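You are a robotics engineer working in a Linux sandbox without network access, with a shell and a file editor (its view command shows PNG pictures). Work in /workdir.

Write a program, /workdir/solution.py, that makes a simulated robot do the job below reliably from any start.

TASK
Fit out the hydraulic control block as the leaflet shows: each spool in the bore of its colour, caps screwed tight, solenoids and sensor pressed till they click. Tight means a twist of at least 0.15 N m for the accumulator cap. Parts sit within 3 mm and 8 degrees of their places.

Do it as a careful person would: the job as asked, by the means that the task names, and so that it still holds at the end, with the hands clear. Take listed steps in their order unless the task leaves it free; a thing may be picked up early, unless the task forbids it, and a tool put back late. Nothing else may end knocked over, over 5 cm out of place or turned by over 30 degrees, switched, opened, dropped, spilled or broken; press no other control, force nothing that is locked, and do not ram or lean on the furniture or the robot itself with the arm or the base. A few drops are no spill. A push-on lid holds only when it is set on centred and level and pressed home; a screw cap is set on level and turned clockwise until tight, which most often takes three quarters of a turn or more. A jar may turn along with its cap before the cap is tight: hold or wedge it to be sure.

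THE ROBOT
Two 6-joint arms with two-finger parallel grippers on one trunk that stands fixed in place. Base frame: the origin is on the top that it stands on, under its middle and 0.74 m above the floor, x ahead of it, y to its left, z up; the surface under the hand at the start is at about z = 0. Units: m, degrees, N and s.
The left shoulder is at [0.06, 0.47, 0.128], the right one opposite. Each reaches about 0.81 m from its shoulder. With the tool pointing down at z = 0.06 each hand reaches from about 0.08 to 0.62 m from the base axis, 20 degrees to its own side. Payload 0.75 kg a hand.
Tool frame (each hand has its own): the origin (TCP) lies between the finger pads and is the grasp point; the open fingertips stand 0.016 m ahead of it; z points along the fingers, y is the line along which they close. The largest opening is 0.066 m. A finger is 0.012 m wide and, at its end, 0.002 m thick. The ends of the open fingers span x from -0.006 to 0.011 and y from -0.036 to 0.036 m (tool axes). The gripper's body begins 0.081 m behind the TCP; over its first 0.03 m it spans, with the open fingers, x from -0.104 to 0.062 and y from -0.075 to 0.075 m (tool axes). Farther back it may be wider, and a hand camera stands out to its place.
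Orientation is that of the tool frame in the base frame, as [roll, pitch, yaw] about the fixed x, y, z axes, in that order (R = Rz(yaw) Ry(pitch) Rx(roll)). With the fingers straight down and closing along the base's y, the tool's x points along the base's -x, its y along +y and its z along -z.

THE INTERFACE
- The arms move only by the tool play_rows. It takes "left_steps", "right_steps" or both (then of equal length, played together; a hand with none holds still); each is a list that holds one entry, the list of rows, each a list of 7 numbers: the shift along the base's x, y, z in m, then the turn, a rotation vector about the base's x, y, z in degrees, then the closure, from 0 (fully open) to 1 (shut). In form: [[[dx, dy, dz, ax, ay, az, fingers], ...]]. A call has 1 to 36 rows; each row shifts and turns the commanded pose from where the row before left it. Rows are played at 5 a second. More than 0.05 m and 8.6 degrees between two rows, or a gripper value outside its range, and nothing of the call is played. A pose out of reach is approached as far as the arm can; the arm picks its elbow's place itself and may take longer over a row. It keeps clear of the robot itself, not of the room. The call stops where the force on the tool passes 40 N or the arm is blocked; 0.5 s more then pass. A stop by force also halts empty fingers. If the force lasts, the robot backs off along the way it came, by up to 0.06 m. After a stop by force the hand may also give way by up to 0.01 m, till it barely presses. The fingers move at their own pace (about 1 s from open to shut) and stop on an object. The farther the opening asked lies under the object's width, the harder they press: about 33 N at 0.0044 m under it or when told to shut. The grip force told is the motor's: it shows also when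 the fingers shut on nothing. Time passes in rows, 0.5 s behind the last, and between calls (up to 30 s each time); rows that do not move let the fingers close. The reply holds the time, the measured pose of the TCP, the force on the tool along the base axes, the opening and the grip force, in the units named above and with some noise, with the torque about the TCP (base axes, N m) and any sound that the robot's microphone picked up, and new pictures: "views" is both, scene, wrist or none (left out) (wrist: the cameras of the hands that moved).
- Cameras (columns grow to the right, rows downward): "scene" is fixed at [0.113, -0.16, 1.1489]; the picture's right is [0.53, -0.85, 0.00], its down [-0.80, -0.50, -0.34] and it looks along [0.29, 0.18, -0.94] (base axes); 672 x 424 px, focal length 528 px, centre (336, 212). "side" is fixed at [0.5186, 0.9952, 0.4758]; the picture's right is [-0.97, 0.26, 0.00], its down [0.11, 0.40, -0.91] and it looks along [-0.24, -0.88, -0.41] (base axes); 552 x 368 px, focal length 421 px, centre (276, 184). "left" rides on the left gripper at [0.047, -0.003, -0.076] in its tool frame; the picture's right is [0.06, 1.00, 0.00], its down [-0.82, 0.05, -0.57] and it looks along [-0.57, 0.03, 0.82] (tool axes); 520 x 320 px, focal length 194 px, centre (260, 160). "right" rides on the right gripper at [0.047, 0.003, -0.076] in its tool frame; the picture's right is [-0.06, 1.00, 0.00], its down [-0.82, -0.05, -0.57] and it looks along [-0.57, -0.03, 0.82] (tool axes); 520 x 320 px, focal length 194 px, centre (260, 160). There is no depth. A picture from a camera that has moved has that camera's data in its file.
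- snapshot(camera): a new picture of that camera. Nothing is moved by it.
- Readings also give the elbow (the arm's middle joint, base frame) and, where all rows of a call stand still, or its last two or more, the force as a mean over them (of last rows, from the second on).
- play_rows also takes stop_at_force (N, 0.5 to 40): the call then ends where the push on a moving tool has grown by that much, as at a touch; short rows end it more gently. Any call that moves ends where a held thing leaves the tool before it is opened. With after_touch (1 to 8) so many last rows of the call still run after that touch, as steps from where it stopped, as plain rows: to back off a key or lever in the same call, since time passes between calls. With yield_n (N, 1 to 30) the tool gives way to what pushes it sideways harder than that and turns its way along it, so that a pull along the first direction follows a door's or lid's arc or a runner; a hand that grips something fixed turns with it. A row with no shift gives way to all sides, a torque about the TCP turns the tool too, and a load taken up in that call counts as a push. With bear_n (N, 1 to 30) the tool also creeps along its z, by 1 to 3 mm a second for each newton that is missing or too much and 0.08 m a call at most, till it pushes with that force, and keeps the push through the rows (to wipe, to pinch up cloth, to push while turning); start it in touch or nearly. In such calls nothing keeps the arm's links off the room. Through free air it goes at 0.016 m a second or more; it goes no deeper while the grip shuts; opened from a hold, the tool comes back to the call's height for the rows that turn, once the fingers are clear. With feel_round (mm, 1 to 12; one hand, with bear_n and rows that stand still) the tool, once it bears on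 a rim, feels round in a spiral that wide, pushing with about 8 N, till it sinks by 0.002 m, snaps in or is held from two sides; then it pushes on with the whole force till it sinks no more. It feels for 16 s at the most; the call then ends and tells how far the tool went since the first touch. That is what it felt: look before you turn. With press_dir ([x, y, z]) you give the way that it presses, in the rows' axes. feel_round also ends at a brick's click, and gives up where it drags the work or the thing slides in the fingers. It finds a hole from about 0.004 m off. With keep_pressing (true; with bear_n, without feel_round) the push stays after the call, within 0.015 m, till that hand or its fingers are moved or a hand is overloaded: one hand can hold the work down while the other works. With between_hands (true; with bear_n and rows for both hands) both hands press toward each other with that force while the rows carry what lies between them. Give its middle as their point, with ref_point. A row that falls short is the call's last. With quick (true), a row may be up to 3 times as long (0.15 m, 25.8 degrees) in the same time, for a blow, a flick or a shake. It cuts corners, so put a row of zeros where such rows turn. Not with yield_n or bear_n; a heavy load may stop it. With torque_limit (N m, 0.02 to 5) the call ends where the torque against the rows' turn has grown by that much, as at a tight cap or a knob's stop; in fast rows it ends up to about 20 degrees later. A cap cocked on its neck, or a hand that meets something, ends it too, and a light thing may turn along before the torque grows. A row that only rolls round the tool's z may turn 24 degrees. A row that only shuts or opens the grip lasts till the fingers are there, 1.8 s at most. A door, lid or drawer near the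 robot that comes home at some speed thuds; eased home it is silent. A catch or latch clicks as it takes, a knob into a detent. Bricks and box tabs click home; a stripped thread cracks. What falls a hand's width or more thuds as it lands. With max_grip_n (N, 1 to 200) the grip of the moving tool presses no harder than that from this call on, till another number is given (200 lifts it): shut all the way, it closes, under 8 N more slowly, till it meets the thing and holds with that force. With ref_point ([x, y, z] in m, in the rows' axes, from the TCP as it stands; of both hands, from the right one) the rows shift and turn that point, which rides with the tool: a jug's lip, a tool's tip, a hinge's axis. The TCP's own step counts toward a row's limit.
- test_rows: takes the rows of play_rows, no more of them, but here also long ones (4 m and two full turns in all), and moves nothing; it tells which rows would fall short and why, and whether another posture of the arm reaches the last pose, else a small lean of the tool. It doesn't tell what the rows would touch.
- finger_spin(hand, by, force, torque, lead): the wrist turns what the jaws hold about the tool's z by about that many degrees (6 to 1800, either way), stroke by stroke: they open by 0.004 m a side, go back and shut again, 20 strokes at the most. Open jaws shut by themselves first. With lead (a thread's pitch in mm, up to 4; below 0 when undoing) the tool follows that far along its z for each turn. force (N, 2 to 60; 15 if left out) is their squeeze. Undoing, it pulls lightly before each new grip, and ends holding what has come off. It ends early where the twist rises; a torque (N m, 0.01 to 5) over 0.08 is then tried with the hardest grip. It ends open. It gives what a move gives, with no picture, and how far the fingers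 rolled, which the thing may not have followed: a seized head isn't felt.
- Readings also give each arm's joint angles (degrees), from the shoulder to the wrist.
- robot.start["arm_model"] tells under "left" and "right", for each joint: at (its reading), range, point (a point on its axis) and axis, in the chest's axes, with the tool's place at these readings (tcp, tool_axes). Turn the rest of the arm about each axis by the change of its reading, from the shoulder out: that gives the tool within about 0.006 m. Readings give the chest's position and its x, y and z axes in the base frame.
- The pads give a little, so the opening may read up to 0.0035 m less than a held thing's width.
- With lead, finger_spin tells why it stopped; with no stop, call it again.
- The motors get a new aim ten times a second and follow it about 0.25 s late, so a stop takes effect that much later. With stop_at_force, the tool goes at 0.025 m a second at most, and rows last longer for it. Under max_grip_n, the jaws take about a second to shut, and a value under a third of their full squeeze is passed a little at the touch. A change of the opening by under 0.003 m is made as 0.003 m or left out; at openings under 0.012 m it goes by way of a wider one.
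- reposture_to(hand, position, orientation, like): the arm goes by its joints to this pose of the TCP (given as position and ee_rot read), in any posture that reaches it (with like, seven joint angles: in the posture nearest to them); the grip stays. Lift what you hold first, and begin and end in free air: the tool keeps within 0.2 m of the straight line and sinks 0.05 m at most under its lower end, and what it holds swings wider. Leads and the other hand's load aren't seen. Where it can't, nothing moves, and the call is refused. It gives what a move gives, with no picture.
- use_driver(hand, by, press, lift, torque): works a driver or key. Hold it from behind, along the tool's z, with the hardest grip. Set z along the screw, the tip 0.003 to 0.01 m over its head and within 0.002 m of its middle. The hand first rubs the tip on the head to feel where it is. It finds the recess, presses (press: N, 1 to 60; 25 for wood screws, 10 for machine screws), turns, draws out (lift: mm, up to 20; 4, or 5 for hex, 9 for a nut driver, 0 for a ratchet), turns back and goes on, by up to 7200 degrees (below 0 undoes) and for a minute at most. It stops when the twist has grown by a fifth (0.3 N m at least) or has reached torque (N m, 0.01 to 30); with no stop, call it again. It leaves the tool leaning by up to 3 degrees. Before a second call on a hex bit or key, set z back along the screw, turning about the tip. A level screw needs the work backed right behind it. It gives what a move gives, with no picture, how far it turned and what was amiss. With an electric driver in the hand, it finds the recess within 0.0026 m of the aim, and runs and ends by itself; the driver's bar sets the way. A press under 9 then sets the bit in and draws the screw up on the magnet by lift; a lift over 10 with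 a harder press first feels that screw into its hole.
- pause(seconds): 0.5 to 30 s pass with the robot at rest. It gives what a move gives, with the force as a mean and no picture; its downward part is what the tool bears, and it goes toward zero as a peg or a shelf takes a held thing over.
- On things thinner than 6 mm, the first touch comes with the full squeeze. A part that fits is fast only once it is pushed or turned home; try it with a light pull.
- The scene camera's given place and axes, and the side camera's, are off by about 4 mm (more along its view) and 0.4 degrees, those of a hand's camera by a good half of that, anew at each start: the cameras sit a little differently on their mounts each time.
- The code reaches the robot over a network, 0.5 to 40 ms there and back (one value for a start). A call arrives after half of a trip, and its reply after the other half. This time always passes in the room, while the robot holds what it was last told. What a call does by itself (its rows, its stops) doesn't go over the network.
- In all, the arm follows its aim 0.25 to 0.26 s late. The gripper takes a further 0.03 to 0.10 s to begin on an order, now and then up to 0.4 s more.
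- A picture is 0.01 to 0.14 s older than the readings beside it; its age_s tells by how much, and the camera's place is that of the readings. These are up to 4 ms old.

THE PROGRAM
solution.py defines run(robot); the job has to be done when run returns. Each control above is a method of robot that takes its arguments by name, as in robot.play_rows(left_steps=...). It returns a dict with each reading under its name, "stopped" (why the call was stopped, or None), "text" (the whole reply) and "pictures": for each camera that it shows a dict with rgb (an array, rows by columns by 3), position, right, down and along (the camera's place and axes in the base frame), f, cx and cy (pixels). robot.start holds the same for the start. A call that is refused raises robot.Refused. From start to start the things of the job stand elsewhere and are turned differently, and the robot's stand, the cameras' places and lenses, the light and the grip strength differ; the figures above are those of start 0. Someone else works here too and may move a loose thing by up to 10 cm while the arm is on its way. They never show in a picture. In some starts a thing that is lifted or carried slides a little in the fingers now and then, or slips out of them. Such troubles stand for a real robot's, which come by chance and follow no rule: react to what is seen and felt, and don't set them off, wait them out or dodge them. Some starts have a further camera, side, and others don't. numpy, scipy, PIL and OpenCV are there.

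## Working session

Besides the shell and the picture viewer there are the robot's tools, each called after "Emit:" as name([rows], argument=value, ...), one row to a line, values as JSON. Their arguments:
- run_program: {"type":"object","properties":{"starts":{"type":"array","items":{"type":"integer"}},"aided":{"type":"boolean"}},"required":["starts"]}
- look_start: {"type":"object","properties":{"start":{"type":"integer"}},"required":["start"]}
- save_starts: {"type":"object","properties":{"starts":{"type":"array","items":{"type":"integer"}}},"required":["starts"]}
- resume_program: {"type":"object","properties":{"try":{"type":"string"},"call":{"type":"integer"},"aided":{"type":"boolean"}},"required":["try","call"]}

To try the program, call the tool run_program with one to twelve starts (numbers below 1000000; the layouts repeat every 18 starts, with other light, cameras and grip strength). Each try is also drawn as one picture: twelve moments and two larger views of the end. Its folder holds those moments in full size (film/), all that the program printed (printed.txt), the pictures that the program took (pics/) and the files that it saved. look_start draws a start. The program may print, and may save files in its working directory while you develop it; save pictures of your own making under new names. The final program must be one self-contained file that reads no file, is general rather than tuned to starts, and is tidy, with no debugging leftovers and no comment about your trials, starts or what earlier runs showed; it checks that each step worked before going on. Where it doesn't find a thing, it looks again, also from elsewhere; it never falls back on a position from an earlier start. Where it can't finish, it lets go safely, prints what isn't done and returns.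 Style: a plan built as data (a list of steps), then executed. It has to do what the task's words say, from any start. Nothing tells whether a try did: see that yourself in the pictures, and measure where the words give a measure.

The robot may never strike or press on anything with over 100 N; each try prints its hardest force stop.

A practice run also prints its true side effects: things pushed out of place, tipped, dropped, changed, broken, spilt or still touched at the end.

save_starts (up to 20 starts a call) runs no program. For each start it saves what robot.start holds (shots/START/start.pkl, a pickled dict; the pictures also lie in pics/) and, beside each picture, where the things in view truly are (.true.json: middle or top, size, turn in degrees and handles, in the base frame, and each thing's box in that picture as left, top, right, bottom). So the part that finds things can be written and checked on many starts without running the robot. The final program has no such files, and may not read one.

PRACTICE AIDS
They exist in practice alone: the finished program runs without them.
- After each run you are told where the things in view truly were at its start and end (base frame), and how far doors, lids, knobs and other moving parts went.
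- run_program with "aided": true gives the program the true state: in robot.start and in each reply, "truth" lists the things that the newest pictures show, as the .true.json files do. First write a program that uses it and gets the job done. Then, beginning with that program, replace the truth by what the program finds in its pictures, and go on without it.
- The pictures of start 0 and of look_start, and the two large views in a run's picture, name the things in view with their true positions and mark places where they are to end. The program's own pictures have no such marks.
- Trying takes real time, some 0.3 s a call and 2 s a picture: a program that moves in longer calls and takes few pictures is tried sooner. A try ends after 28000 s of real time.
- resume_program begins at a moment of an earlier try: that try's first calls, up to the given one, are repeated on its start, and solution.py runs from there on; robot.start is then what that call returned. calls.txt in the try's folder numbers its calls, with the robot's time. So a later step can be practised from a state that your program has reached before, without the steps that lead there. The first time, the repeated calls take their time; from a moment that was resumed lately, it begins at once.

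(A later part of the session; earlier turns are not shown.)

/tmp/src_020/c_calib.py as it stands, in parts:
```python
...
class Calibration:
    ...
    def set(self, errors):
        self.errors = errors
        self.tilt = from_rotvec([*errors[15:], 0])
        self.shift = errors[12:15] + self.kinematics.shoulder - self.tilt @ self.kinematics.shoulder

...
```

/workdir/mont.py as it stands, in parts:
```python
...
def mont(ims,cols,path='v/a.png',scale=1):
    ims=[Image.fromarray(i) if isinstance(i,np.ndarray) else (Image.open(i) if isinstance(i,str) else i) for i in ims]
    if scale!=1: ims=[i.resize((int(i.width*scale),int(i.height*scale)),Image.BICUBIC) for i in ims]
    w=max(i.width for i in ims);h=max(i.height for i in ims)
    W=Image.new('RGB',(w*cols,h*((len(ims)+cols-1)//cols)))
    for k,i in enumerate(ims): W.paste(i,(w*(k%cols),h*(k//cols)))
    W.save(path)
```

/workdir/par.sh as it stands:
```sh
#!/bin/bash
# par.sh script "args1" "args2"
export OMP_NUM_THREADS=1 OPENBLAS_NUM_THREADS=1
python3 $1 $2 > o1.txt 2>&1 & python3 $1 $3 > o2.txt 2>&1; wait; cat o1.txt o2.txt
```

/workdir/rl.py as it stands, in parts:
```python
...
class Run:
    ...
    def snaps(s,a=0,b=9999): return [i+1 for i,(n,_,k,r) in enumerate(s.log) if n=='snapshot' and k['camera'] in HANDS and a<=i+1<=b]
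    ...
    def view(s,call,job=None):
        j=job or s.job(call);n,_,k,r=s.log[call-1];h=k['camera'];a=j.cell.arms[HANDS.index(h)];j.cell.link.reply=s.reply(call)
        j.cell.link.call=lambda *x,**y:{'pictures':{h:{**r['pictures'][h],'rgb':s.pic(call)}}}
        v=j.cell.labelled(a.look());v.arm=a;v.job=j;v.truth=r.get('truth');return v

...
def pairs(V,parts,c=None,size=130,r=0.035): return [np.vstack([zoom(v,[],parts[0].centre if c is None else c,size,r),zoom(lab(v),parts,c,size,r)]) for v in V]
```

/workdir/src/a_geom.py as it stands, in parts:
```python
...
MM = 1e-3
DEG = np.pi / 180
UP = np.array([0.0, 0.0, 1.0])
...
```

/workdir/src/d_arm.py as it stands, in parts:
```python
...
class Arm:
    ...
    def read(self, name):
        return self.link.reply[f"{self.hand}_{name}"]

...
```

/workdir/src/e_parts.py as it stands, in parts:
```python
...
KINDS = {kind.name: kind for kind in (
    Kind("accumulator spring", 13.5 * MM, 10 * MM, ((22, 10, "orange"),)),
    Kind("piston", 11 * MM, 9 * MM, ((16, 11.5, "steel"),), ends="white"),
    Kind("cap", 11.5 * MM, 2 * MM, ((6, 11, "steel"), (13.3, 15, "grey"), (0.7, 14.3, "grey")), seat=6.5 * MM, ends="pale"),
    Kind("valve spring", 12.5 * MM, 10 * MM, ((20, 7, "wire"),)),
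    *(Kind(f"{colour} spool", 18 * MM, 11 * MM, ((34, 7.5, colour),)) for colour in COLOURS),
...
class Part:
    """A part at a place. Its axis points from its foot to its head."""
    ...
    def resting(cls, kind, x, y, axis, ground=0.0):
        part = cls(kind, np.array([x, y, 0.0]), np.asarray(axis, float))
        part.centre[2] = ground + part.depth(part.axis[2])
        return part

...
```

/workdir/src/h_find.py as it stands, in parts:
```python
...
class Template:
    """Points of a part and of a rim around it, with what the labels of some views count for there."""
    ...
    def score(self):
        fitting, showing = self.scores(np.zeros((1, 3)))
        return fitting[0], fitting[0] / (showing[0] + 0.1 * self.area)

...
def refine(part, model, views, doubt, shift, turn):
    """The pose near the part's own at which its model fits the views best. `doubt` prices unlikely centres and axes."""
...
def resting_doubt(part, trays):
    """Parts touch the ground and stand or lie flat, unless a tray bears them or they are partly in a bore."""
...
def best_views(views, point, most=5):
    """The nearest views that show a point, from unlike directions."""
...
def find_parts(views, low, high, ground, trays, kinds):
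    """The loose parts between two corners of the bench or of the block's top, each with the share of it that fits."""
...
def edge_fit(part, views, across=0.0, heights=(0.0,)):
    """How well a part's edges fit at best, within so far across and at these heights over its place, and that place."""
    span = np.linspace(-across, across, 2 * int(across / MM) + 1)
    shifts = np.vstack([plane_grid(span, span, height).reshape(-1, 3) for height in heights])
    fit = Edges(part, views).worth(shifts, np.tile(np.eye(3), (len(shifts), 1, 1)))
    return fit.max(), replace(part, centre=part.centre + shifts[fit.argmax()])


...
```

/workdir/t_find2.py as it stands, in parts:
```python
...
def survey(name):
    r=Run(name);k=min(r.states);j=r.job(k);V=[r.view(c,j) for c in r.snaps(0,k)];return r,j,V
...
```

```bash
cd /workdir && cat src/a_geom.py src/b_block.py src/c_space.py src/g_bench.py | head -460; cat t_find2.py t_top.py | head -80; python3 -m pyflakes --version
```

```text
"""Fits out the hydraulic control block in the order of its leaflet."""
import time  # dev
from dataclasses import dataclass, field, replace
from functools import cached_property
from itertools import product

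import cv2
import numpy as np
from scipy.optimize import least_squares
from scipy.spatial.transform import Rotation

MM = 1e-3
DEG = np.pi / 180
UP = np.array([0.0, 0.0, 1.0])
HANDS = ("left", "right")


# ---------------------------------------------------------------- geometry

def rot_y(angle):
    c, s = np.cos(angle), np.sin(angle)
    return np.array([[c, 0, s], [0, 1, 0], [-s, 0, c]])


def rot_z(angle):
    c, s = np.cos(angle), np.sin(angle)
    return np.array([[c, -s, 0], [s, c, 0], [0, 0, 1]])


def from_rotvec(vector):
    return cv2.Rodrigues(np.asarray(vector, float))[0]


def to_rotvec(matrix):
    return Rotation.from_matrix(matrix).as_rotvec()


def unit(vector):
    return np.asarray(vector, float) / np.linalg.norm(vector)


def wrap(angle):
    return (angle + np.pi) % (2 * np.pi) - np.pi


def heading(angle):
    return np.array([np.cos(angle), np.sin(angle), 0.0])


def tool_axes(azimuth, tilt=0.0):
    """Fingers down, the hand camera facing `azimuth`, the fingertips swung that way by `tilt`."""
    return rot_z(azimuth) @ rot_y(-tilt) @ np.diag([-1.0, 1.0, -1.0])


class Kinematics:
    """A six-joint arm with a spherical wrist, measured from the robot's own arm model."""

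    def __init__(self, model, chest):
        used = [0, 1, 3, 4, 5, 6]
        points, axes = np.array(model["point"])[used], np.array(model["axis"])[used]
        self.limits = np.radians(np.array(model["range"])[used])
        self.shoulder = points[1] + np.round(chest, 3)
        side = np.sign(axes[0, 2])
        self.signs = np.array([side, 1, 1, side, 1, side])
        self.upper = np.linalg.norm(points[2] - points[1])
        self.fore = np.linalg.norm(points[4] - points[2])
        self.tool = np.linalg.norm(np.array(model["tcp"]) - points[4])
        self.crank = np.arccos((points[2] - points[1])[2] / self.upper)
        lean = np.sign((points[2] - points[1]) @ heading(np.radians(model["at"][0]) * side))
        self.crank = lean * self.crank - np.radians(model["at"][1])

    def chain(self, q):
        """Elbow, wrist and TCP positions and the tool's axes."""
        q = q * self.signs
        waist = rot_z(q[0])
        elbow = self.shoulder + (waist @ rot_y(q[1] + self.crank))[:, 2] * self.upper
        forearm = waist @ rot_y(q[1] + q[2])
        wrist = elbow + forearm[:, 2] * self.fore
        axes = forearm @ rot_z(q[3]) @ rot_y(q[4]) @ rot_z(q[5])
        return elbow, wrist, wrist + axes[:, 2] * self.tool, axes

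    def forward(self, q):
        return self.chain(q)[2:]

    def inverse(self, position, axes):
        """The elbow-up joint angles for a pose, or None if it is too far."""
        w = position - self.tool * axes[:, 2] - self.shoulder
        radius, a, b = np.hypot(w[0], w[1]), self.upper, self.fore
        cosine = (w @ w - a * a - b * b) / (2 * a * b)
        if abs(cosine) > 1:
            return None
        bend = np.arccos(cosine)
        q0 = np.arctan2(w[1], w[0])
        q1 = np.arctan2(radius, w[2]) - np.arctan2(b * np.sin(bend), a + b * cosine) - self.crank
        q2 = bend + self.crank
        m = (rot_z(q0) @ rot_y(q1 + q2)).T @ axes
        wrist = np.arctan2(m[1, 2], m[0, 2]), np.arccos(np.clip(m[2, 2], -1, 1)), np.arctan2(m[2, 1], -m[2, 0])
        return np.array([q0, q1, q2, *wrist]) * self.signs


@dataclass(eq=False)
class View:
    """A picture with its camera's place; the columns of `axes` are right, down and along."""
    rgb: np.ndarray
    position: np.ndarray
    axes: np.ndarray
    f: float
    centre: np.ndarray
    hand: str = None
    joints: np.ndarray = None
    gap: float = None
    free: np.ndarray = None
    labels: np.ndarray = None

    @classmethod
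    def of(cls, picture):
        axes = Rotation.from_matrix(np.array([picture[k] for k in ("right", "down", "along")]).T).as_matrix()
        return cls(np.asarray(picture["rgb"]), np.array(picture["position"], float), axes, picture["f"],
                   np.array([picture["cx"], picture["cy"]]) - 0.5)

    def project(self, points):
        local = (np.asarray(points) - self.position) @ self.axes
        depth = local[..., 2:]
        return np.where(depth > 0.01, self.f * local[..., :2] / np.maximum(depth, 0.01) + self.centre, -1e4)

    def rays(self, pixels):
        flat = (np.asarray(pixels, float) - self.centre) / self.f
        return np.concatenate([flat, np.ones_like(flat[..., :1])], -1) @ self.axes.T

    def on_plane(self, pixels, height):
        rays = self.rays(pixels)
        return self.position + rays * ((height - self.position[2]) / np.minimum(rays[..., 2:], -1e-6))

    def sees(self, pixels):
        """Which pixels lie in the picture and are not hidden by the fingers."""
        free = np.ones(self.rgb.shape[:2], np.uint8) if self.free is None else self.free.astype(np.uint8)
        return sample(free, pixels, cv2.INTER_NEAREST, cv2.BORDER_CONSTANT) > 0


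def clearance(mask):
    """How many pixels away from each pixel the nearest one of the mask is."""
    return cv2.distanceTransform(np.uint8(mask == 0), cv2.DIST_L2, 5)


def sample(image, pixels, how=cv2.INTER_LINEAR, border=cv2.BORDER_REPLICATE):
    """The image's values at an array of (column, row) positions."""
    grid = np.asarray(pixels, np.float32)
    flat = grid.reshape(-1, grid.shape[-2], 2) if grid.ndim > 2 else grid.reshape(1, -1, 2)
    return cv2.remap(image, flat, None, how, borderMode=border).reshape(grid.shape[:-1] + image.shape[2:])


# ---------------------------------------------------------------- the block

BLOCK_TOP = 76 * MM
BLOCK_HALF = np.array([55, 105]) * MM
RING_RADIUS = 17 * MM
COLOURS = ("red", "green", "blue", "gold")
# Each bore's place on the top and the radius of its mouth, in mm.
LAYOUT = {"red": (27.5, 75, 9.5), "green": (27.5, 25, 9.5), "blue": (27.5, -25, 9.5), "gold": (27.5, -75, 9.5),
          "left accumulator": (-27.5, 75, 13.5), "strainer": (-27.5, 25, 11.5), "sensor": (-27.5, -25, 6.5),
          "right accumulator": (-27.5, -75, 13.5)}
BORES = {name: np.array([x * MM, y * MM, BLOCK_TOP]) for name, (x, y, _) in LAYOUT.items()}


def on_block(block, local):
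    """Base coordinates of points given in the frame of a block that stands at (x, y, yaw)."""
    return np.asarray(local) @ rot_z(block[2]).T + [block[0], block[1], 0]


def ground_under(point):
    return BLOCK_TOP if point[2] > 0.8 * BLOCK_TOP else 0.0


def ring_tints(rgb):
    """How strongly each pixel shows the red, green, blue and gold of the rings."""
    r, g, b = np.moveaxis(rgb.astype(np.float32), -1, 0)
    tints = [r - np.maximum(g, b) - 0.7 * np.abs(g - b), g - np.maximum(r, b), b - np.maximum(r, g),
             np.minimum(r, g) - b - 0.7 * np.abs(r - g)]
    return [np.clip((t - 12) / 25, 0, 1) for t in tints]


def ring_scores(view, xs, ys):
    """For each colour, how well a ring centred on each grid point fits the picture."""
    step = xs[1] - xs[0]
    grid = np.stack([*np.meshgrid(xs, ys, indexing="ij"), np.full((len(xs), len(ys)), BLOCK_TOP)], -1)
    pixels = view.project(grid)
    seen = view.sees(pixels)
    span = np.arange(-26 * MM, 26.1 * MM, step)
    radius = np.hypot(*np.meshgrid(span, span))
    band = (np.abs(radius - RING_RADIUS) < 2.6 * MM).astype(np.float32)
    rest = ((radius < 12 * MM) | ((radius > 22 * MM) & (radius < 26 * MM))).astype(np.float32)
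    kernel = band / band.sum() - 1.5 * rest / rest.sum()
    return [cv2.filter2D(sample(t, pixels) * seen, -1, kernel) for t in ring_tints(view.rgb)]


def find_block(view):
    """The block's (x, y, yaw) from its row of coloured rings, or None if they don't show."""
    step = 2 * MM
    xs, ys = np.arange(0.1, 0.7, step), np.arange(-0.4, 0.4, step)
    scores = [np.clip(cv2.dilate(s, np.ones((3, 3))), 0, 0.4) for s in ring_scores(view, xs, ys)]
    best = (0, None)
    for yaw in np.arange(-180, 180, 2) * DEG:
        shifts = [on_block((0, 0, yaw), BORES[c])[:2] / step for c in COLOURS]
        stack = np.array([cv2.warpAffine(s, np.float32([[1, 0, -dy], [0, 1, -dx]]), s.shape[::-1])
                          for s, (dx, dy) in zip(scores, shifts)])
        total = np.sqrt(stack).sum(0)
        i, j = np.unravel_index(total.argmax(), total.shape)
        if total[i, j] > best[0] and (stack[:, i, j] > 0.08).sum() >= 3:
            best = (total[i, j], np.array([xs[i], ys[j], yaw]))
    return best[1]


def ring_centres(view, block):
    """(block point, pixel) for the middle of each ring that shows near where it is expected."""
    step = 1.5 * MM
    xs, ys = (np.arange(-0.15, 0.15, step) + c for c in block[:2])
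    found = []
    for colour, score in zip(COLOURS, ring_scores(view, xs, ys)):
        x, y, _ = on_block(block, BORES[colour])
        score = score * (np.hypot(*np.meshgrid(xs - x, ys - y, indexing="ij")) < 0.05)
        i, j = np.unravel_index(score.argmax(), score.shape)
        if score[i, j] > 0.22:
            found.append((BORES[colour], view.project([xs[i], ys[j], BLOCK_TOP])))
    return found


def block_edges(view, block, reach):
    """Points of the rings and of the top's outline with the pixels where they show.

    Each is looked for across its line, up to `reach` from where it is expected.
    Returns block points, pixels, the lines' normals in the picture and weights."""
    angles = np.arange(0, 360, 9) * DEG
    radial = np.stack([np.cos(angles), np.sin(angles), 0 * angles], -1)
    points = [BORES[c] + RING_RADIUS * radial for c in COLOURS]
    normals = [radial] * 4
    for axis in (0, 1):
        along = np.arange(-BLOCK_HALF[1 - axis] + 0.01, BLOCK_HALF[1 - axis] - 0.009, 0.005)
        for sign in (-1, 1):
            side = np.full((len(along), 3), BLOCK_TOP)
            side[:, axis], side[:, 1 - axis] = sign * BLOCK_HALF[axis], along
            points.append(side)
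            normals.append(np.tile(sign * np.eye(3)[axis], (len(along), 1)))
    points, normals = np.vstack(points), np.vstack(normals)
    step, half = 0.2 * MM, 16
    offsets = np.arange(-round(reach / step) - half, round(reach / step) + half + 1) * step
    pixels = view.project(on_block(block, points[:, None] + offsets[:, None] * normals[:, None]))
    seen = view.sees(pixels).all(1)
    rgb = sample(view.rgb.astype(np.float32), pixels)
    tints = ring_tints(rgb)
    span = np.arange(-half, half + 1) * step
    ridge = np.exp(-0.5 * (span / (1.5 * MM)) ** 2) * (1 - (span / (1.5 * MM)) ** 2)
    ridge -= ridge.mean()
    edge = -span * np.exp(-0.5 * (span / (0.7 * MM)) ** 2)
    kept = []
    for i in np.flatnonzero(seen):
        ring = i // len(angles)
        kernel = -ridge if ring < 4 else edge
        response = np.correlate(rgb[i].min(1), kernel / np.abs(kernel).sum() * 2)
        k = response.argmax()
        if not 0 < k < len(response) - 1 or response[k] < 20:
            continue
        if ring < 4 and tints[ring][i, k + half] < 0.3:
            continue
        a, b, c = response[k - 1:k + 2]
        offset = offsets[k + half] + step * 0.5 * (a - c) / (a - 2 * b + c)
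        spot = points[i] + offset * normals[i]
        here, beside = view.project(on_block(block, [spot, spot + MM * np.cross(UP, normals[i])]))
        tangent = unit(beside - here)
        kept.append([*points[i], *here, tangent[1], -tangent[0], 1.0 if ring < 4 else 0.4])
    kept = np.array(kept).reshape(-1, 8)
    return kept[:, :3], kept[:, 3:5], kept[:, 5:7], kept[:, 7]


# ---------------------------------------------------------------- room and hand

@dataclass
class Solid:
    """A box whose edges along its z are rounded; rounded all the way it is a cylinder."""
    centre: np.ndarray
    axes: np.ndarray
    half: np.ndarray
    rounding: float = 0.0

    @classmethod
    def standing(cls, x, y, yaw, half, height, rounding=0.0):
        return cls(np.array([x, y, height / 2]), rot_z(yaw), np.array([*half, height / 2]), rounding)

    def distance(self, points):
        local = np.abs((points - self.centre) @ self.axes) - self.half
        x, y, z = local[..., 0] + self.rounding, local[..., 1] + self.rounding, local[..., 2]
        side = np.hypot(np.maximum(x, 0), np.maximum(y, 0)) + np.minimum(np.maximum(x, y), 0) - self.rounding
        return np.hypot(np.maximum(side, 0), np.maximum(z, 0)) + np.minimum(np.maximum(side, z), 0)

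    def lattice(self, step):
        """Points all over the box."""
        spans = [np.linspace(-h, h, int(np.ceil(2 * h / step)) + 1) for h in self.half]
        local = np.stack(np.meshgrid(*spans), -1).reshape(-1, 3)
        return local[(np.abs(local) > self.half - 1e-9).any(1)] @ self.axes.T + self.centre


# Whatever lies on the bench is lower than this.
CLUTTER = Solid.standing(0.4, 0, 0, (1, 1), 55 * MM)


def tool_box(low, high):
    low, high = np.array(low) * MM, np.array(high) * MM
    return Solid((low + high) / 2, np.eye(3), (high - low) / 2).lattice(13 * MM)


# A finger's sections in the tool frame: z, its two ends in x, its inner and outer face beyond half the opening.
FINGER = np.array([[16, -3, 9, 0, 2.5], [8, -6, 10, 1, 4.5], [0, -9, 12, 2, 7], [-10, -14, 14, 3, 11],
                   [-20, -19, 18, 4, 15], [-32, -24, 22, 6, 20], [-45, -29, 27, 7, 25], [-60, -26, 26, 7, 25]]) * MM
HAND_BODY = np.vstack([tool_box((-25, -75, -100), (25, 75, -72)), tool_box((-40, -25, -130), (30, 25, -100)),
                       tool_box((40, -12, -90), (63, 12, -66)), tool_box((-112, -23, -130), (-55, 23, -91))])
PAD = np.array([3, 0, 16]) * MM


def finger_points(gap, side):
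    return np.array([[x, side * (gap / 2 + y), z] for z, back, front, inner, outer in FINGER
                     for x in np.linspace(back, front, 2 + int((front - back) / 0.008)) for y in (inner, outer)])


def hand_shape(gap, load=None):
    """Points of the hand and of a part that it holds, in the tool frame, and how much room each needs around it."""
    fingers = np.vstack([finger_points(gap, side) for side in (-1, 1)])
    carried = np.zeros((0, 3)) if load is None else load.rims()
    needs = np.r_[(PAD[2] - fingers[:, 2]) * 0.03, np.full(len(HAND_BODY), 5 * MM), np.zeros(len(carried))]
    return np.vstack([fingers, HAND_BODY, carried]), needs


def room_for(points, needs, solids, enough=0.04):
    """The least room left between the points and the solids or the bench, up to `enough`."""
    middle = (points.min(0) + points.max(0)) / 2
    reach = np.linalg.norm(points - middle, axis=1).max() + needs.max()
    least = min(enough, (points[:, 2] - needs).min())
    for solid in solids:
        if solid.distance(middle) < reach + least:
            least = min(least, (solid.distance(points) - needs).min())
    return least


def finger_mask(view, offset, axes, margin):
    """The pixels that the fingers leave free for a camera at this place in the tool frame."""
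    own = View(view.rgb, offset, axes, view.f, view.centre)
    mask = np.zeros(view.rgb.shape[:2], np.uint8)
    for side in (-1, 1):
        points = finger_points(view.gap, side)
        for z0, z1 in zip(FINGER[:-1, 0], FINGER[1:, 0]):
            piece = own.project(points[(points[:, 2] <= z0) & (points[:, 2] >= z1)])
            cv2.fillConvexPoly(mask, cv2.convexHull(piece.round().astype(np.int32)), 1)
        foot = own.project(points[points[:, 2] <= -45 * MM])
        foot = np.vstack([foot, foot + [0, 400], foot + [side * 400, 200]])
        cv2.fillConvexPoly(mask, cv2.convexHull(foot.round().astype(np.int32)), 1)
    return clearance(mask) > margin


def covered(view, solids):
    """The pixels in which one of the solids stands."""
    mask = np.zeros(view.rgb.shape[:2], np.uint8)
    for solid in solids:
        pixels = view.project(solid.lattice(max(solid.half.max() / 4, 0.01)))
        pixels = pixels[pixels[:, 0] > -9999]
        if len(pixels) > 2:
            cv2.fillConvexPoly(mask, cv2.convexHull(pixels.round().astype(np.int32)), 1)
    return mask > 0


def blocked(starts, ends, solids):
    """Which of the straight lines between these points run through one of the solids."""
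    points = np.linspace(starts, ends, 24)
    return np.min([solid.distance(points) for solid in solids], 0).min(0) < 0

# ---------------------------------------------------------------- the furniture

TRAY_HALF, TRAY_TOP = np.array([88, 117]) * MM, 12 * MM


def plane_grid(xs, ys, height):
    return np.stack([*np.meshgrid(xs, ys, indexing="ij"), np.full((len(xs), len(ys)), height)], -1)


def label_votes(views, points):
    """For each point of a grid, how strongly the views show each label there. Near views count more."""
    votes = np.zeros((points[..., 0].size, len(LABELS)), np.float32)
    for view in views:
        labels = sample(view.labels, view.project(points), cv2.INTER_NEAREST, cv2.BORDER_CONSTANT)
        votes[np.arange(len(votes)), labels.ravel()] += 0.25 ** 2 / ((points - view.position) ** 2).sum(-1).ravel()
    votes[:, HIDDEN] = 0.02
    return votes.reshape(*points.shape[:-1], -1)


def patches(mask, width, points):
    """The grid points of each patch of the mask that is at least so many cells wide, the largest first."""
    count, index = cv2.connectedComponents(cv2.morphologyEx(mask.astype(np.uint8), cv2.MORPH_OPEN, np.ones((width, width))))
    return sorted((points[index == i] for i in range(1, count)), key=len, reverse=True)


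def leaflet_solid(x, y, yaw, width):
    """The leaflet, which leans back from the middle of its lower edge."""
    axes, half = rot_z(yaw) @ rot_y(30 * DEG), np.array([0.04, width / 2, 0.16])
    return Solid(np.array([x, y, 0]) + axes @ (half * [1, 0, 1]), axes, half)


def find_trays(views, block):
    """The two trays, which lie square beside the block."""
    step = 1.5 * MM
    local = plane_grid(np.arange(-0.2, 0.2, step), np.arange(-0.52, 0.52, step), TRAY_TOP)
    votes = label_votes(views, on_block(block, local))
    share = (votes[..., TRAY] - votes[..., BENCH]) / votes.sum(-1)
    fit = cv2.blur(share, tuple(np.round(2 * TRAY_HALF[::-1] / step).astype(int) | 1))
    best = [np.where(side * local[..., 1] > 0.2, fit, -1).argmax() for side in (1, -1)]
    return [Solid.standing(*on_block(block, local.reshape(-1, 3)[i])[:2], block[2], TRAY_HALF, TRAY_TOP)
            for i in best if fit.flat[i] > 0.3]


def find_backdrop(views, block):
    """The leaflet with the wall behind it, and the bins, as far as they show."""
    points = plane_grid(np.arange(0.1, 0.42, 3 * MM) + block[0], np.arange(-0.75, 0.75, 3 * MM), 0)
    votes = label_votes(views, points)
    votes[..., BENCH] *= 3
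    labels, solids = votes.argmax(-1), []
    for patch in patches(labels > BLACK, 14, points):
        low, high = patch.min(0) - 0.01, patch.max(0) + 0.01
        solids.append(Solid.standing(*(low + high)[:2] / 2, 0, (high - low)[:2] / 2, 0.085))
    paper = (labels > BENCH) & (labels <= BLACK) & (np.abs(points[..., 1] - block[1]) < 0.42) & (points[..., 0] < block[0] + 0.35)
    for patch in patches(paper, 14, points)[:1]:
        ys = np.unique(patch[:, 1])
        front = np.array([patch[patch[:, 1] == y, 0].min() for y in ys])
        half = len(ys) // 2
        slope = np.median((front[-half:] - front[:half]) / (ys[-half:] - ys[:half]))
        x = np.median(front - slope * (ys - ys.mean()))
        solids += [leaflet_solid(x - 2 * MM, ys.mean(), -np.arctan(slope), np.ptp(ys) + 0.02),
                   Solid.standing(x + 0.3, 0, 0, (0.1, 1), 0.6)]
    return solids


def block_solids(block):
    """The block, the clamps and the plate of its fixture."""
    return [Solid.standing(*block, BLOCK_HALF, BLOCK_TOP), Solid.standing(*block, BLOCK_HALF + 11 * MM, 28 * MM),
            Solid.standing(*block, BLOCK_HALF + (15 * MM, 17 * MM), 10 * MM)]


def robot_solids(shoulders):
    """The trunk and the feet of the arms."""
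    solids = [Solid.standing(0, 0, 0, (0.05, 0.05), 0.05, 0.05), Solid.standing(0, 0, 0, (0.03, 0.03), 1.0, 0.03)]
    for x, y, _ in shoulders:
        solids += [Solid.standing(x, y, 0, (0.112, 0.112), 0.02, 0.1), Solid.standing(x, y, 0, (0.07, 0.07), 0.16, 0.07)]
    return solids
exec(open('rl.py').read())
from collections import Counter
WANT=Counter(s[1] for s in PLAN if s[0]=='put in')
def survey(name):
    r=Run(name);k=min(r.states);j=r.job(k);V=[r.view(c,j) for c in r.snaps(0,k)];return r,j,V
if __name__=='__main__':
  for s in sys.argv[2:]:
    r,j,V=survey(f'{sys.argv[1]}_start{s}');t=time.time();F=find_parts(V,*j.cell.bench,0,j.cell.trays,KINDS.values());c=Counter(p.kind.name for p,_ in F)
    print(s,'%.0fs'%(time.time()-t),'missing',dict(WANT-c),'extra',dict(c-WANT))
    print('    ','; '.join('%s %s z%.1f s%.2f'%(p.kind.name[:7],(p.centre[:2]*1e3).round(),p.axis[2],sh) for p,sh in F if sh<0.5 or p.kind.name in('cap','piston','strainer') or c[p.kind.name]>WANT[p.kind.name]))
exec(open('rl.py').read())
def raw(r,c,j=None):
    j=j or r.job(c);j.cell.labelled=lambda v,*a:label_pixels(v,j.cell.casts[v.hand]);return r.view(c,j)
def releases(name):
    r=Run(name);step=None
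    for l in open(r.dir+'/out.txt').read().splitlines():
        w=l.split()
        if len(w)>1 and w[1]=='==': step=eval(l[l.index('('):l.index(')')+1])
        if len(w)>1 and w[1]=='truth' and step[0]=='put in':
            c=int(w[0]);j=r.job(c-1);yield r,c,step,raw(r,c,j)
if __name__=='__main__':
    ims=[]
    for s in map(int,sys.argv[1:]):
        for r,c,step,v in releases(f'022_start{s}'):
            cell=v.job.cell;m=cell.mouth(step[2]);hide_all_but_top(v,cell.block,cell.fitted.values())
            ims.append(np.vstack([zoom(v,[],m,110,0.045),zoom(lab(v),[],m,110,0.045)]))
    r=Run('022_start0')
    for c in (1113,1115,1117,1119,1121):
        v=raw(r,c);cell=v.job.cell;hide_all_but_top(v,cell.block,[]);m=on_block(cell.block,[0,0.05,BLOCK_TOP]);ims.append(np.vstack([zoom(v,[],m,110,0.06),zoom(lab(v),[],m,110,0.06)]))
    mont(ims,14)
python3.13: No module named pyflakes
```

```bash
cd /workdir && cat src/c_calib.py; cat t_dbg.py | head -40; cat ed.py
```

```text
# ---------------------------------------------------------------- calibration

class Calibration:
    """Where an arm and its camera truly are.

    The errors are the joints' offsets, the shift and turn of the camera's mount, and the shift and tilt of the arm's foot."""
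    SPREAD = np.array([2.5 * DEG] * 6 + [2.5 * MM] * 3 + [0.25 * DEG] * 3 + [3 * MM, 3 * MM, 1.2 * MM] + [0.35 * DEG] * 2)

    def __init__(self, kinematics, tool_pose, view):
        position, axes = tool_pose
        self.kinematics = kinematics
        self.mount = axes.T @ (view.position - position), axes.T @ view.axes
        self.set(np.zeros(len(self.SPREAD)))

    def set(self, errors):
        self.errors = errors
        self.tilt = from_rotvec([*errors[15:], 0])
        self.shift = errors[12:15] + self.kinematics.shoulder - self.tilt @ self.kinematics.shoulder

    def chain(self, joints):
        """The true elbow, wrist and TCP positions and the tool's axes at these joint readings."""
        *points, axes = self.kinematics.chain(joints + self.errors[:6])
        return *(np.array(points) @ self.tilt.T + self.shift), self.tilt @ axes

    def tool(self, joints):
        return self.chain(joints)[2:]

    def joints(self, position, axes):
        """The joint readings that put the tool at a true pose, or None."""
        q = self.kinematics.inverse((position - self.shift) @ self.tilt, self.tilt.T @ axes)
        return None if q is None else q - self.errors[:6]

    def camera(self, position, axes):
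        return (position + axes @ (self.mount[0] + self.errors[6:9]),
                axes @ self.mount[1] @ from_rotvec(self.errors[9:12]))

    def locate(self, view):
        view.position, view.axes = self.camera(*self.tool(view.joints))
        return view

    def prepare(self, view, margin=2.5):
        """Gives a hand camera's view its true place and masks the fingers, with a margin in pixels."""
        view.free = finger_mask(view, *self.camera(np.zeros(3), np.eye(3)), margin)
        return self.locate(view)


@dataclass
class Fix:
    """A camera's pose in the block's frame as one picture shows it; `root` weighs a miss of that pose."""
    view: View
    position: np.ndarray
    axes: np.ndarray
    root: np.ndarray
    points: int


def resect(view, block, points, pixels, normals, weights, noise):
    """Fits the camera's pose to block points that show at the given pixels, across the given normals."""
    back = rot_z(-block[2])
    position, axes = back @ (view.position - [block[0], block[1], 0]), back @ view.axes
    loose = np.diag([1 / 0.05 ** 2] * 3 + [1 / 0.2 ** 2] * 3)
    for width in (30, 10, 4, 2, 2, 2):
        arms = points - position
        local = arms @ axes
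        flat = local[:, :2] / local[:, 2:]
        miss = ((view.f * flat + view.centre - pixels) * normals).sum(1)
        slope = np.c_[normals, -(normals * flat).sum(1)] * view.f / local[:, 2:] @ axes.T
        jacobian = np.c_[-slope, np.cross(slope, arms)]
        trust = (weights / noise) ** 2 / (1 + (miss / noise / width) ** 2)
        information = jacobian.T * trust @ jacobian + loose
        step = -np.linalg.solve(information, jacobian.T @ (trust * miss))
        position, axes = position + step[:3], from_rotvec(step[3:]) @ axes
    reading = np.diag([(0.2 * MM) ** 2] * 3 + [(0.05 * DEG) ** 2] * 3)
    root = np.linalg.cholesky(np.linalg.inv(np.linalg.inv(information) + reading)).T
    return Fix(view, position, axes, root, int((np.abs(miss) < 2 * noise).sum()))


def rough_fix(view, block):
    found = ring_centres(view, block)
    if len(found) < 3:
        return None
    points, pixels = (np.repeat(column, 2, axis=0) for column in zip(*found))
    return resect(view, block, points, pixels, np.tile(np.eye(2), (len(found), 1)), 1.0, 1.5)


def fine_fix(view, block, reach=2.5 * MM):
    edges = block_edges(view, block, reach)
    return resect(view, block, *edges, 0.3) if len(edges[0]) >= 30 else None


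def adjust(calibrations, block, fixes):
    """Fits both arms' errors and the block's pose to the fixes. Returns that pose and each fix's miss."""
    spread = np.r_[Calibration.SPREAD, Calibration.SPREAD, 0.02, 0.02, 5 * DEG]

    def unpack(x):
        for hand, errors in zip(HANDS, np.split((x * spread)[:-3], 2)):
            calibrations[hand].set(errors)
        return block + (x * spread)[-3:]

    def misses(x):
        *middle, yaw = unpack(x)
        back, rows = rot_z(-yaw), []
        for fix in fixes:
            view = calibrations[fix.view.hand].locate(fix.view)
            turn = cv2.Rodrigues(back @ view.axes @ fix.axes.T)[0].ravel()
            rows.append(fix.root @ np.r_[back @ (view.position - [*middle, 0]) - fix.position, turn])
        return np.array(rows)

    x = np.r_[calibrations["left"].errors, calibrations["right"].errors, 0, 0, 0] / spread
    for width in (1000, 10, 4):
        trust = 1 / np.sqrt(1 + (misses(x) ** 2).sum(1, keepdims=True) / width ** 2)
        x = least_squares(lambda y: np.r_[(misses(y) * trust).ravel(), y], x, max_nfev=4).x
    return unpack(x), np.linalg.norm(misses(x), axis=1)


def calibrate(calibrations, block, views):
    """Calibrates the arms on pictures of the block. Returns its pose, the fixes and their misses."""
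    for measure, margin in ((rough_fix, 6), (rough_fix, 6), (lambda v, b: fine_fix(v, b, 4 * MM), 10), (fine_fix, 5)):
        fixes = [measure(calibrations[view.hand].prepare(view, margin), block) for view in views]
        fixes = [fix for fix in fixes if fix is not None]
        if not fixes:
            return block, [], np.zeros(0)
        block, misses = adjust(calibrations, block, fixes)
    return block, fixes, misses

exec(open('t_find.py').read().split("if __name__")[0])
def outline(im,v,p,u0,k,col=(255,0,255)):
    for so in p.solids():
        for z in (-1,1):
            a=np.linspace(0,6.3,40);pts=so.centre+np.c_[np.cos(a)*so.half[0],np.sin(a)*so.half[0],0*a+z*so.half[2]]@so.axes.T
            cv2.polylines(im,[(((v.project(pts)-u0+0.5)*k-0.5)*8).astype('i4')],False,col,1,cv2.LINE_AA,3)
def crops(vs,c,parts=(),n=4,size=96,r=0.035):
    ims=[]
    for v in vs[:n]:
        u=v.project(c);h=int(v.f*r/((c-v.position)@v.axes[:,2]))+2;u0=u.round()-h;g=np.stack(np.meshgrid(np.arange(2*h+1),np.arange(2*h+1)),-1)+u0
        a=cv2.resize(sample(np.ascontiguousarray(v.rgb),g),(size,size),interpolation=cv2.INTER_CUBIC)
        l=cv2.resize(PAL[sample(v.labels,g,cv2.INTER_NEAREST,cv2.BORDER_CONSTANT)],(size,size),interpolation=cv2.INTER_NEAREST)
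        for p in parts: outline(l,v,p,u0,size/(2*h+1))
        ims+=[a,l]
    return ims+[np.zeros((size,size,3),'u1')]*(2*n-len(ims))
def probe(V,tr,x,y):
    S=sightings(V,(x-0.04,y-0.04),(x+0.04,y+0.04),0);S=sorted(S,key=lambda s:np.hypot(*(s[0][:2]-[x,y])))
    c=np.array([x,y,0.01]);out=[]
    if S and np.hypot(*(S[0][0][:2]-[x,y]))<0.03: c=S[0][0];print((x,y),c,(S[0][1]/S[0][1].sum()*100).round().astype(int))
    else: print((x,y),'no sighting')
    vs=best_views(V,c)
    for k in KINDS.values():
        for p in guesses(k,c,vs,tr):
            t=Template(p,vs);f,sh=t.score();out.append((f,sh,p))
    out.sort(key=lambda o:-o[0]);print('    ','; '.join('%s z%.1f f%.0f s%.2f'%(p.kind.name,p.axis[2],f,sh) for f,sh,p in out[:4]))
    return crops(vs,c,[o[2] for o in out[:1]])
if __name__=='__main__':
    ims=[]
    for s,L in eval(sys.argv[1]).items():
        b,V,T,tr,fur=prep(s)
        for x,y in L: ims+=probe(V,tr,x,y)
    mont(ims,16)
def edit(p,*pairs):
    s=open(p).read()
    for a,b in pairs:
        assert s.count(a)==1,(p,a,s.count(a))
        s=s.replace(a,b)
    open(p,'w').write(s)
def between(p,a,b):
    s=open(p).read();i=s.index(a);return s[i:s.index(b,i)] if b else s[i:]
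```

```bash
cd /workdir && sed -i 's/v=j.cell.labelled(a.look());/v=j.cell.labelled(a.look(),0);/' rl.py && cat > lint.py <<'E'
"""undefined and unused names in the final build"""
import ast,glob,builtins,symtable,re
src=''.join(open(f).read() for f in sorted(glob.glob('src/*.py')))
src=''.join(l for l in src.splitlines(True) if not l.rstrip().endswith('# dev'))
top=symtable.symtable(src,'s','exec');defined={s.get_name() for s in top.get_symbols() if s.is_assigned() or s.is_imported()}
def walk(t):
    for s in t.get_symbols():
        n=s.get_name()
        if s.is_global() and s.is_referenced() and n not in defined and not hasattr(builtins,n): print('undefined',n,'in',t.get_name())
        if t.get_type()=='function' and s.is_local() and not s.is_referenced() and n!='_' and n not in('self','cls') and not any(n in [x.get_name() for x in c.get_symbols()] for c in t.get_children()): print('unused local',n,'in',t.get_name())
    for c in t.get_children(): walk(c)
walk(top)
tree=ast.parse(src);attrs={n.attr for n in ast.walk(tree) if isinstance(n,ast.Attribute) and isinstance(n.ctx,ast.Load)};names={n.id for n in ast.walk(tree) if isinstance(n,ast.Name) and isinstance(n.ctx,ast.Load)}
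for n in sorted(defined-names-{'run'}): print('unused global',n)
own=set()
for c in ast.walk(tree):
    if isinstance(c,ast.ClassDef):
        for f in c.body:
            n=f.name if isinstance(f,ast.FunctionDef) else f.target.id if isinstance(f,ast.AnnAssign) else f.targets[0].id if isinstance(f,ast.Assign) else None
            own.add(n)
            if n and not n.startswith('__') and n not in attrs: print('unused member',c.name,n)
stored={n.attr for n in ast.walk(tree) if isinstance(n,ast.Attribute) and isinstance(n.ctx,ast.Store)}
for n in stored-attrs: print('attr never read',n)
for n in ast.walk(tree):
    if isinstance(n,ast.Attribute) and isinstance(n.ctx,ast.Load) and n.attr not in own|stored:
        b=n.value;b=b.id if isinstance(b,ast.Name) else b.attr if isinstance(b,ast.Attribute) else None
        if b in('self','cell','arm','stance','take','part','kind','view','held','planner','move','job','link','calibration','kinematics'): print('unknown attr',b,n.attr,n.lineno)
print(len(src.splitlines()),'lines, longest',max(map(len,src.splitlines())))
E
python3 lint.py; time ./par.sh t_plan2.py "0 1 2 3" "4 5 6 7"
```

```text
unused local seen in ring_scores
unused local kernel in ring_scores
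unused local .0 in genexpr
unused local .0 in genexpr
unused local measure in calibrate
unused local margin in calibrate
unused local step in lattice
unused local gap in finger_points
unused local side in finger_points
unused local gap in hand_shape
unused local points in blocked
unused local .0 in genexpr
unused local .0 in genexpr
unused local .0 in genexpr
unused local .0 in genexpr
unused local point in press
unused local .0 in genexpr
unused local .0 in genexpr
unused local .0 in genexpr
unused local .0 in genexpr
unused local axes in solids
unused local .0 in genexpr
unused local ring in rims
unused local .0 in genexpr
unused local fit in find_trays
unused local .0 in genexpr
unused local .0 in genexpr
unused local .0 in genexpr
unused local .0 in genexpr
unused local .0 in genexpr
unused local star in best_views
unused local .0 in genexpr
unused local .0 in genexpr
unused local .0 in genexpr
unused local trays in guesses
unused local placed in guesses
unused local .0 in genexpr
unused local .0 in genexpr
unused local span in edge_fit
unused local .0 in genexpr
unused local .0 in genexpr
unused local tight in admitted
unused local .0 in genexpr
unused local arms in resting_places
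unused local .0 in genexpr
unused local .0 in genexpr
unused local .0 in genexpr
unused local .0 in genexpr
unused local .0 in genexpr
unused local .0 in genexpr
unused local .0 in genexpr
unused local .0 in genexpr
unused local .0 in genexpr
unused local .0 in genexpr
unused local .0 in genexpr
unused local .0 in genexpr
unused local swing in survey
unused local .0 in genexpr
unused local .0 in genexpr
unused local .0 in genexpr
unused local .0 in genexpr
unused local .0 in genexpr
unused local .0 in genexpr
unused local .0 in genexpr
unused local .0 in genexpr
unused local .0 in genexpr
unused local others in clearing
unused local .0 in genexpr
unused local fit in line_up
unused local spots in set_down
unused local .0 in genexpr
unused local .0 in genexpr
unused local height in lambda
unused global _
unused global field
unused global wrap
unused member Fix points
attr never read limits
2107 lines, longest 136
0
   acc:l-20/0d10 acc:l-10/2d10 pis:l-10/0d8 pis:l-10/2d8 cap:NONE[array([0.51, 0.02]), array([ 0.52, -0.22])] cap:NONE[array([0.51, 0.02])] val:l-20/0d9 val:l-10/1d10 val:l-10/2d10 val:l-30/4d8 red:l-20/0d11 gre:l-10/1d11 blu:l-20/2d11 gol:r-10/2d11 sol:l-45/2d7 sol:r-75/7(7s)>l-38/2d7 sol:r110/9(8s)>l-45/4d7 sol:r-60/10d7 str:r-20/4d11 sen:l-90/9(13s)>l-38/4d13 asks 11
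   58s
1
   acc:l-10/0d10 acc:l-20/4d10 pis:l-10/0d8 pis:l-20/5d7 cap:l-20/1d2 cap:[red spool]r10/5>NONE[array([ 0.51, -0.12])] val:l-10/1d10 val:l-10/2d10 val:l-20/3d9 val:l-30/6d8 red:l-10/1d11 gre:l-20/2d11 blu:r-30/3d11 gol:r-10/1d11 sol:l-52/3d7 sol:r-38/5d7 sol:r-60/4d7 sol:r-130/10(11s)>r-60/4d7 str:r-20/2d11 sen:r110/10(11s)>r-45/4d13 asks 15
   57s
2
   acc:l-10/0d10 acc:r-38/4d8 pis:l0/1d9 pis:r-20/1d7 cap:r-10/1d2 cap:r-20/0d2 val:l-10/1d10 val:r-10/1d10 val:l-20/4d9 val:r38/5d7 red:l-20/1d11 gre:r-30/2d11 blu:r-20/0d11 gol:r-10/1d11 sol:r-38/4d7 sol:r-52/4d7 sol:r90/7(7s)>r-45/2d7 sol:r90/10(5s)>r-45/2d7 str:r-10/0d11 sen:r-90/9(9s)>r-45/4d13 asks 20
   49s
3
   acc:l-20/0d10 acc:l-10/1d10 pis:l-10/0d8 pis:l-10/1d8 cap:l-20/0d2 cap:l-10/1d2 val:l-20/0d9 val:l-20/0d9 val:l-10/1d10 val:l-20/2d9 red:l-20/0d11 gre:l-20/0d11 blu:l-10/1d11 gol:l-20/2d11 sol:l-52/2d7 sol:r-75/7>l-45/2d7 sol:r-52/8d7 sol:r90/12>l-45/4d7 str:l-10/0d11 sen:l110/9(6s)>l-45/4d13 asks 61
   39s
4
   acc:l-20/0d10 acc:l-30/5d9 pis:l-10/0d8 pis:l-20/5d7 cap:l-10/1d2 cap:r30/7d2 val:l-20/1d9 val:r-10/1d10 val:l-20/4d9 val:r-30/6d8 red:l-10/1d11 gre:l-20/2d11 blu:l-20/4d11 gol:l-10/5>r-10/0d11 sol:r-45/4d7 sol:r-60/6(7s)d7 sol:r-60/7(6s)d7 sol:r110/10>r-38/2d7 str:r-10/0d11 sen:l-45/7(13s)d13 asks 42
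   65s
5
   acc:l-20/0d10 acc:l-10/1d10 pis:l-10/0d8 pis:l-10/1d8 cap:l30/3d2 cap:r-20/0d2 val:l-10/0d10 val:l-20/0d9 val:l-20/1d9 val:l-20/2d9 red:l-38/1d11 gre:l-20/0d11 blu:l-10/0d11 gol:l-10/1d11 sol:r-38/7(7s)d7 sol:r110/9(8s)>l-52/3d7 sol:r110/10(10s)>l-38/4d7 sol:r-60/12d7 str:r-10/2d11 sen:r-38/5d13 asks 39
   56s
6
   acc:l-20/0d10 acc:l-20/4d10 pis:l-10/0d8 pis:l30/5>r-10/0d8 cap:l-20/1d2 cap:r-20/0d2 val:l-10/1(6s)d10 val:l-20/2d9 val:l-20/3d9 val:l-30/5d8 red:l-10/1d11 gre:l-20/2d11 blu:l-20/3d11 gol:l-30/6d11 sol:r75/7>l-38/2d7 sol:r-52/8d7 sol:r-90/10(7s)>r-38/3d7 sol:r90/10(5s)>r-38/2d7 str:r-20/2d11 sen:r-60/8d13 asks 43
   54s
7
   acc:l-10/0d10 acc:l38/4d8 pis:l-10/1d8 pis:l-30/3d7 cap:l-20/0d2 cap:NONE[array([0.37, 0.09])] val:l-20/0d9 val:l-20/0d9 val:l-20/0d9 val:l-20/1d9 red:l-20/0d11 gre:l-20/0d11 blu:l-20/0d11 gol:l-20/0d11 sol:l-52/2d7 sol:r90/6(7s)>l-45/1d7 sol:r-90/6>l-52/1d7 sol:r-90/7>l-45/2d7 str:l45/7d11 sen:r90/9(14s)>l-38/5d13 asks 36
   48s
real	6m5.222s
user	11m48.330s
sys	0m2.269s
```

```bash
cd /workdir && sed -i "s/and n!='_' and n not in('self','cls')/and False/" lint.py && cat > t1.py <<'E'
exec(open('t_find2.py').read().split("if __name__")[0])
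for s in sys.argv[1:]:
    r,j,V=survey(f'022_start{s}');F=find_parts(V,*j.cell.bench,0,j.cell.trays,KINDS.values())
    print(s,j.cell.block,[(p.centre*1e3,p.axis,round(sh,2)) for p,sh in F if p.kind.name=='cap'])
E
./par.sh t1.py "0 1" "7 4"
```

```text
0 [0.38 0.05 0.  ] [(array([ 522.27, -221.8 ,   10.41]), array([-0.02, -0.  , -1.  ]), np.float64(0.68)), (array([513.92,  15.72,  10.51]), array([-0.01, -0.01, -1.  ]), np.float64(0.69))]
1 [0.39 0.   0.  ] [(array([ 280.17, -104.07,    9.41]), array([-0.  , -0.02,  1.  ]), np.float64(0.64)), (array([ 507.05, -122.13,   10.96]), array([ 0.01,  0.01, -1.  ]), np.float64(0.68))]
7 [0.23 0.15 0.01] [(array([333.58, 162.42,   9.42]), array([0.01, 0.  , 1.  ]), np.float64(0.75)), (array([366.66,  89.4 ,  10.08]), array([-0.01,  0.  , -1.  ]), np.float64(0.71))]
4 [ 0.33 -0.05  0.  ] [(array([447.25,  16.7 ,   9.18]), array([0., 0., 1.]), np.float64(0.77)), (array([ 374.85, -188.2 ,   10.19]), array([ 0.01,  0.01, -1.  ]), np.float64(0.63)), (array([ 564.07, -488.37,   10.06]), array([0.01, 0.01, 1.  ]), np.float64(0.64))]
```

```bash
cd /workdir && cat > t1.py <<'E'
exec(open('t_find2.py').read().split("if __name__")[0])
ims=[]
for s,cs in ((0,[(522,-222),(514,16)]),(1,[(280,-104),(507,-122)]),(7,[(333.6,162),(366.7,89)])):
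    r,j,V=survey(f'022_start{s}')
    k=min(r.states)
    for c in cs:
        c=np.array([*c,10])*MM
        vs=best_views(V,c)
        out=[]
        for ax in (UP,-UP):
            p=Part.resting(KINDS['cap'],*c[:2],ax);p=refine(p,Template,vs,resting_doubt(p,j.cell.trays),2*MM,8*DEG);out.append((p,Template(p,vs).score(),edge_fit(refine(p,Edges,vs,resting_doubt(p,j.cell.trays),MM,2*DEG),vs)[0]))
        print(s,c,[(o[1],o[2]) for o in out],[round(np.linalg.norm(v.position-c),2) for v in vs])
        close=[]
        for n in r.snaps(k+1):
            p=r.log[n-1][3]['pictures'];p=list(p.values())[0]
            if np.linalg.norm(np.array(p['position'])-c)<0.2 and len(close)<30: close.append(n)
        x=pairs(vs,[out[0][0]],c,120,0.03);x+=[np.zeros_like(x[0])]*(5-len(x));ims+=x
mont(ims,10)
E
python3 t1.py
```

```text
0 [ 0.52 -0.22  0.01] [((np.float64(574.9561651871696), np.float64(0.6840477282412376)), np.float32(36.528336)), ((np.float64(572.3714380199232), np.float64(0.6850617389409471)), np.float32(25.946356))] [np.float64(0.28), np.float64(0.31), np.float64(0.38), np.float64(0.42), np.float64(0.46)]
0 [0.51 0.02 0.01] [((np.float64(556.6161961202622), np.float64(0.695133226443316)), np.float32(35.866676)), ((np.float64(534.598160124008), np.float64(0.6901402433537489)), np.float32(23.969425))] [np.float64(0.25), np.float64(0.27), np.float64(0.28), np.float64(0.3), np.float64(0.31)]
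1 [ 0.28 -0.1   0.01] [((np.float64(512.2206710976944), np.float64(0.6215496473906492)), np.float32(42.323914)), ((np.float64(473.52808870334604), np.float64(0.5972950808887539)), np.float32(21.954334))] [np.float64(0.28), np.float64(0.28), np.float64(0.28), np.float64(0.29), np.float64(0.31)]
1 [ 0.51 -0.12  0.01] [((np.float64(592.0323204926632), np.float64(0.6738305902579373)), np.float32(37.52647)), ((np.float64(582.8990399808163), np.float64(0.6760686189340245)), np.float32(25.211649))] [np.float64(0.28), np.float64(0.28), np.float64(0.3), np.float64(0.31), np.float64(0.31)]
7 [0.33 0.16 0.01] [((np.float64(650.2166112542296), np.float64(0.7483543091814069)), np.float32(42.347927)), ((np.float64(601.5350022042603), np.float64(0.7074034283634079)), np.float32(21.413502))] [np.float64(0.24), np.float64(0.25), np.float64(0.26), np.float64(0.27), np.float64(0.27)]
7 [0.37 0.09 0.01] [((np.float64(627.5221166480887), np.float64(0.7218287426098594)), np.float32(36.752712)), ((np.float64(615.8419518039841), np.float64(0.7106670463094107)), np.float32(24.22594))] [np.float64(0.26), np.float64(0.26), np.float64(0.27), np.float64(0.31), np.float64(0.31)]
```

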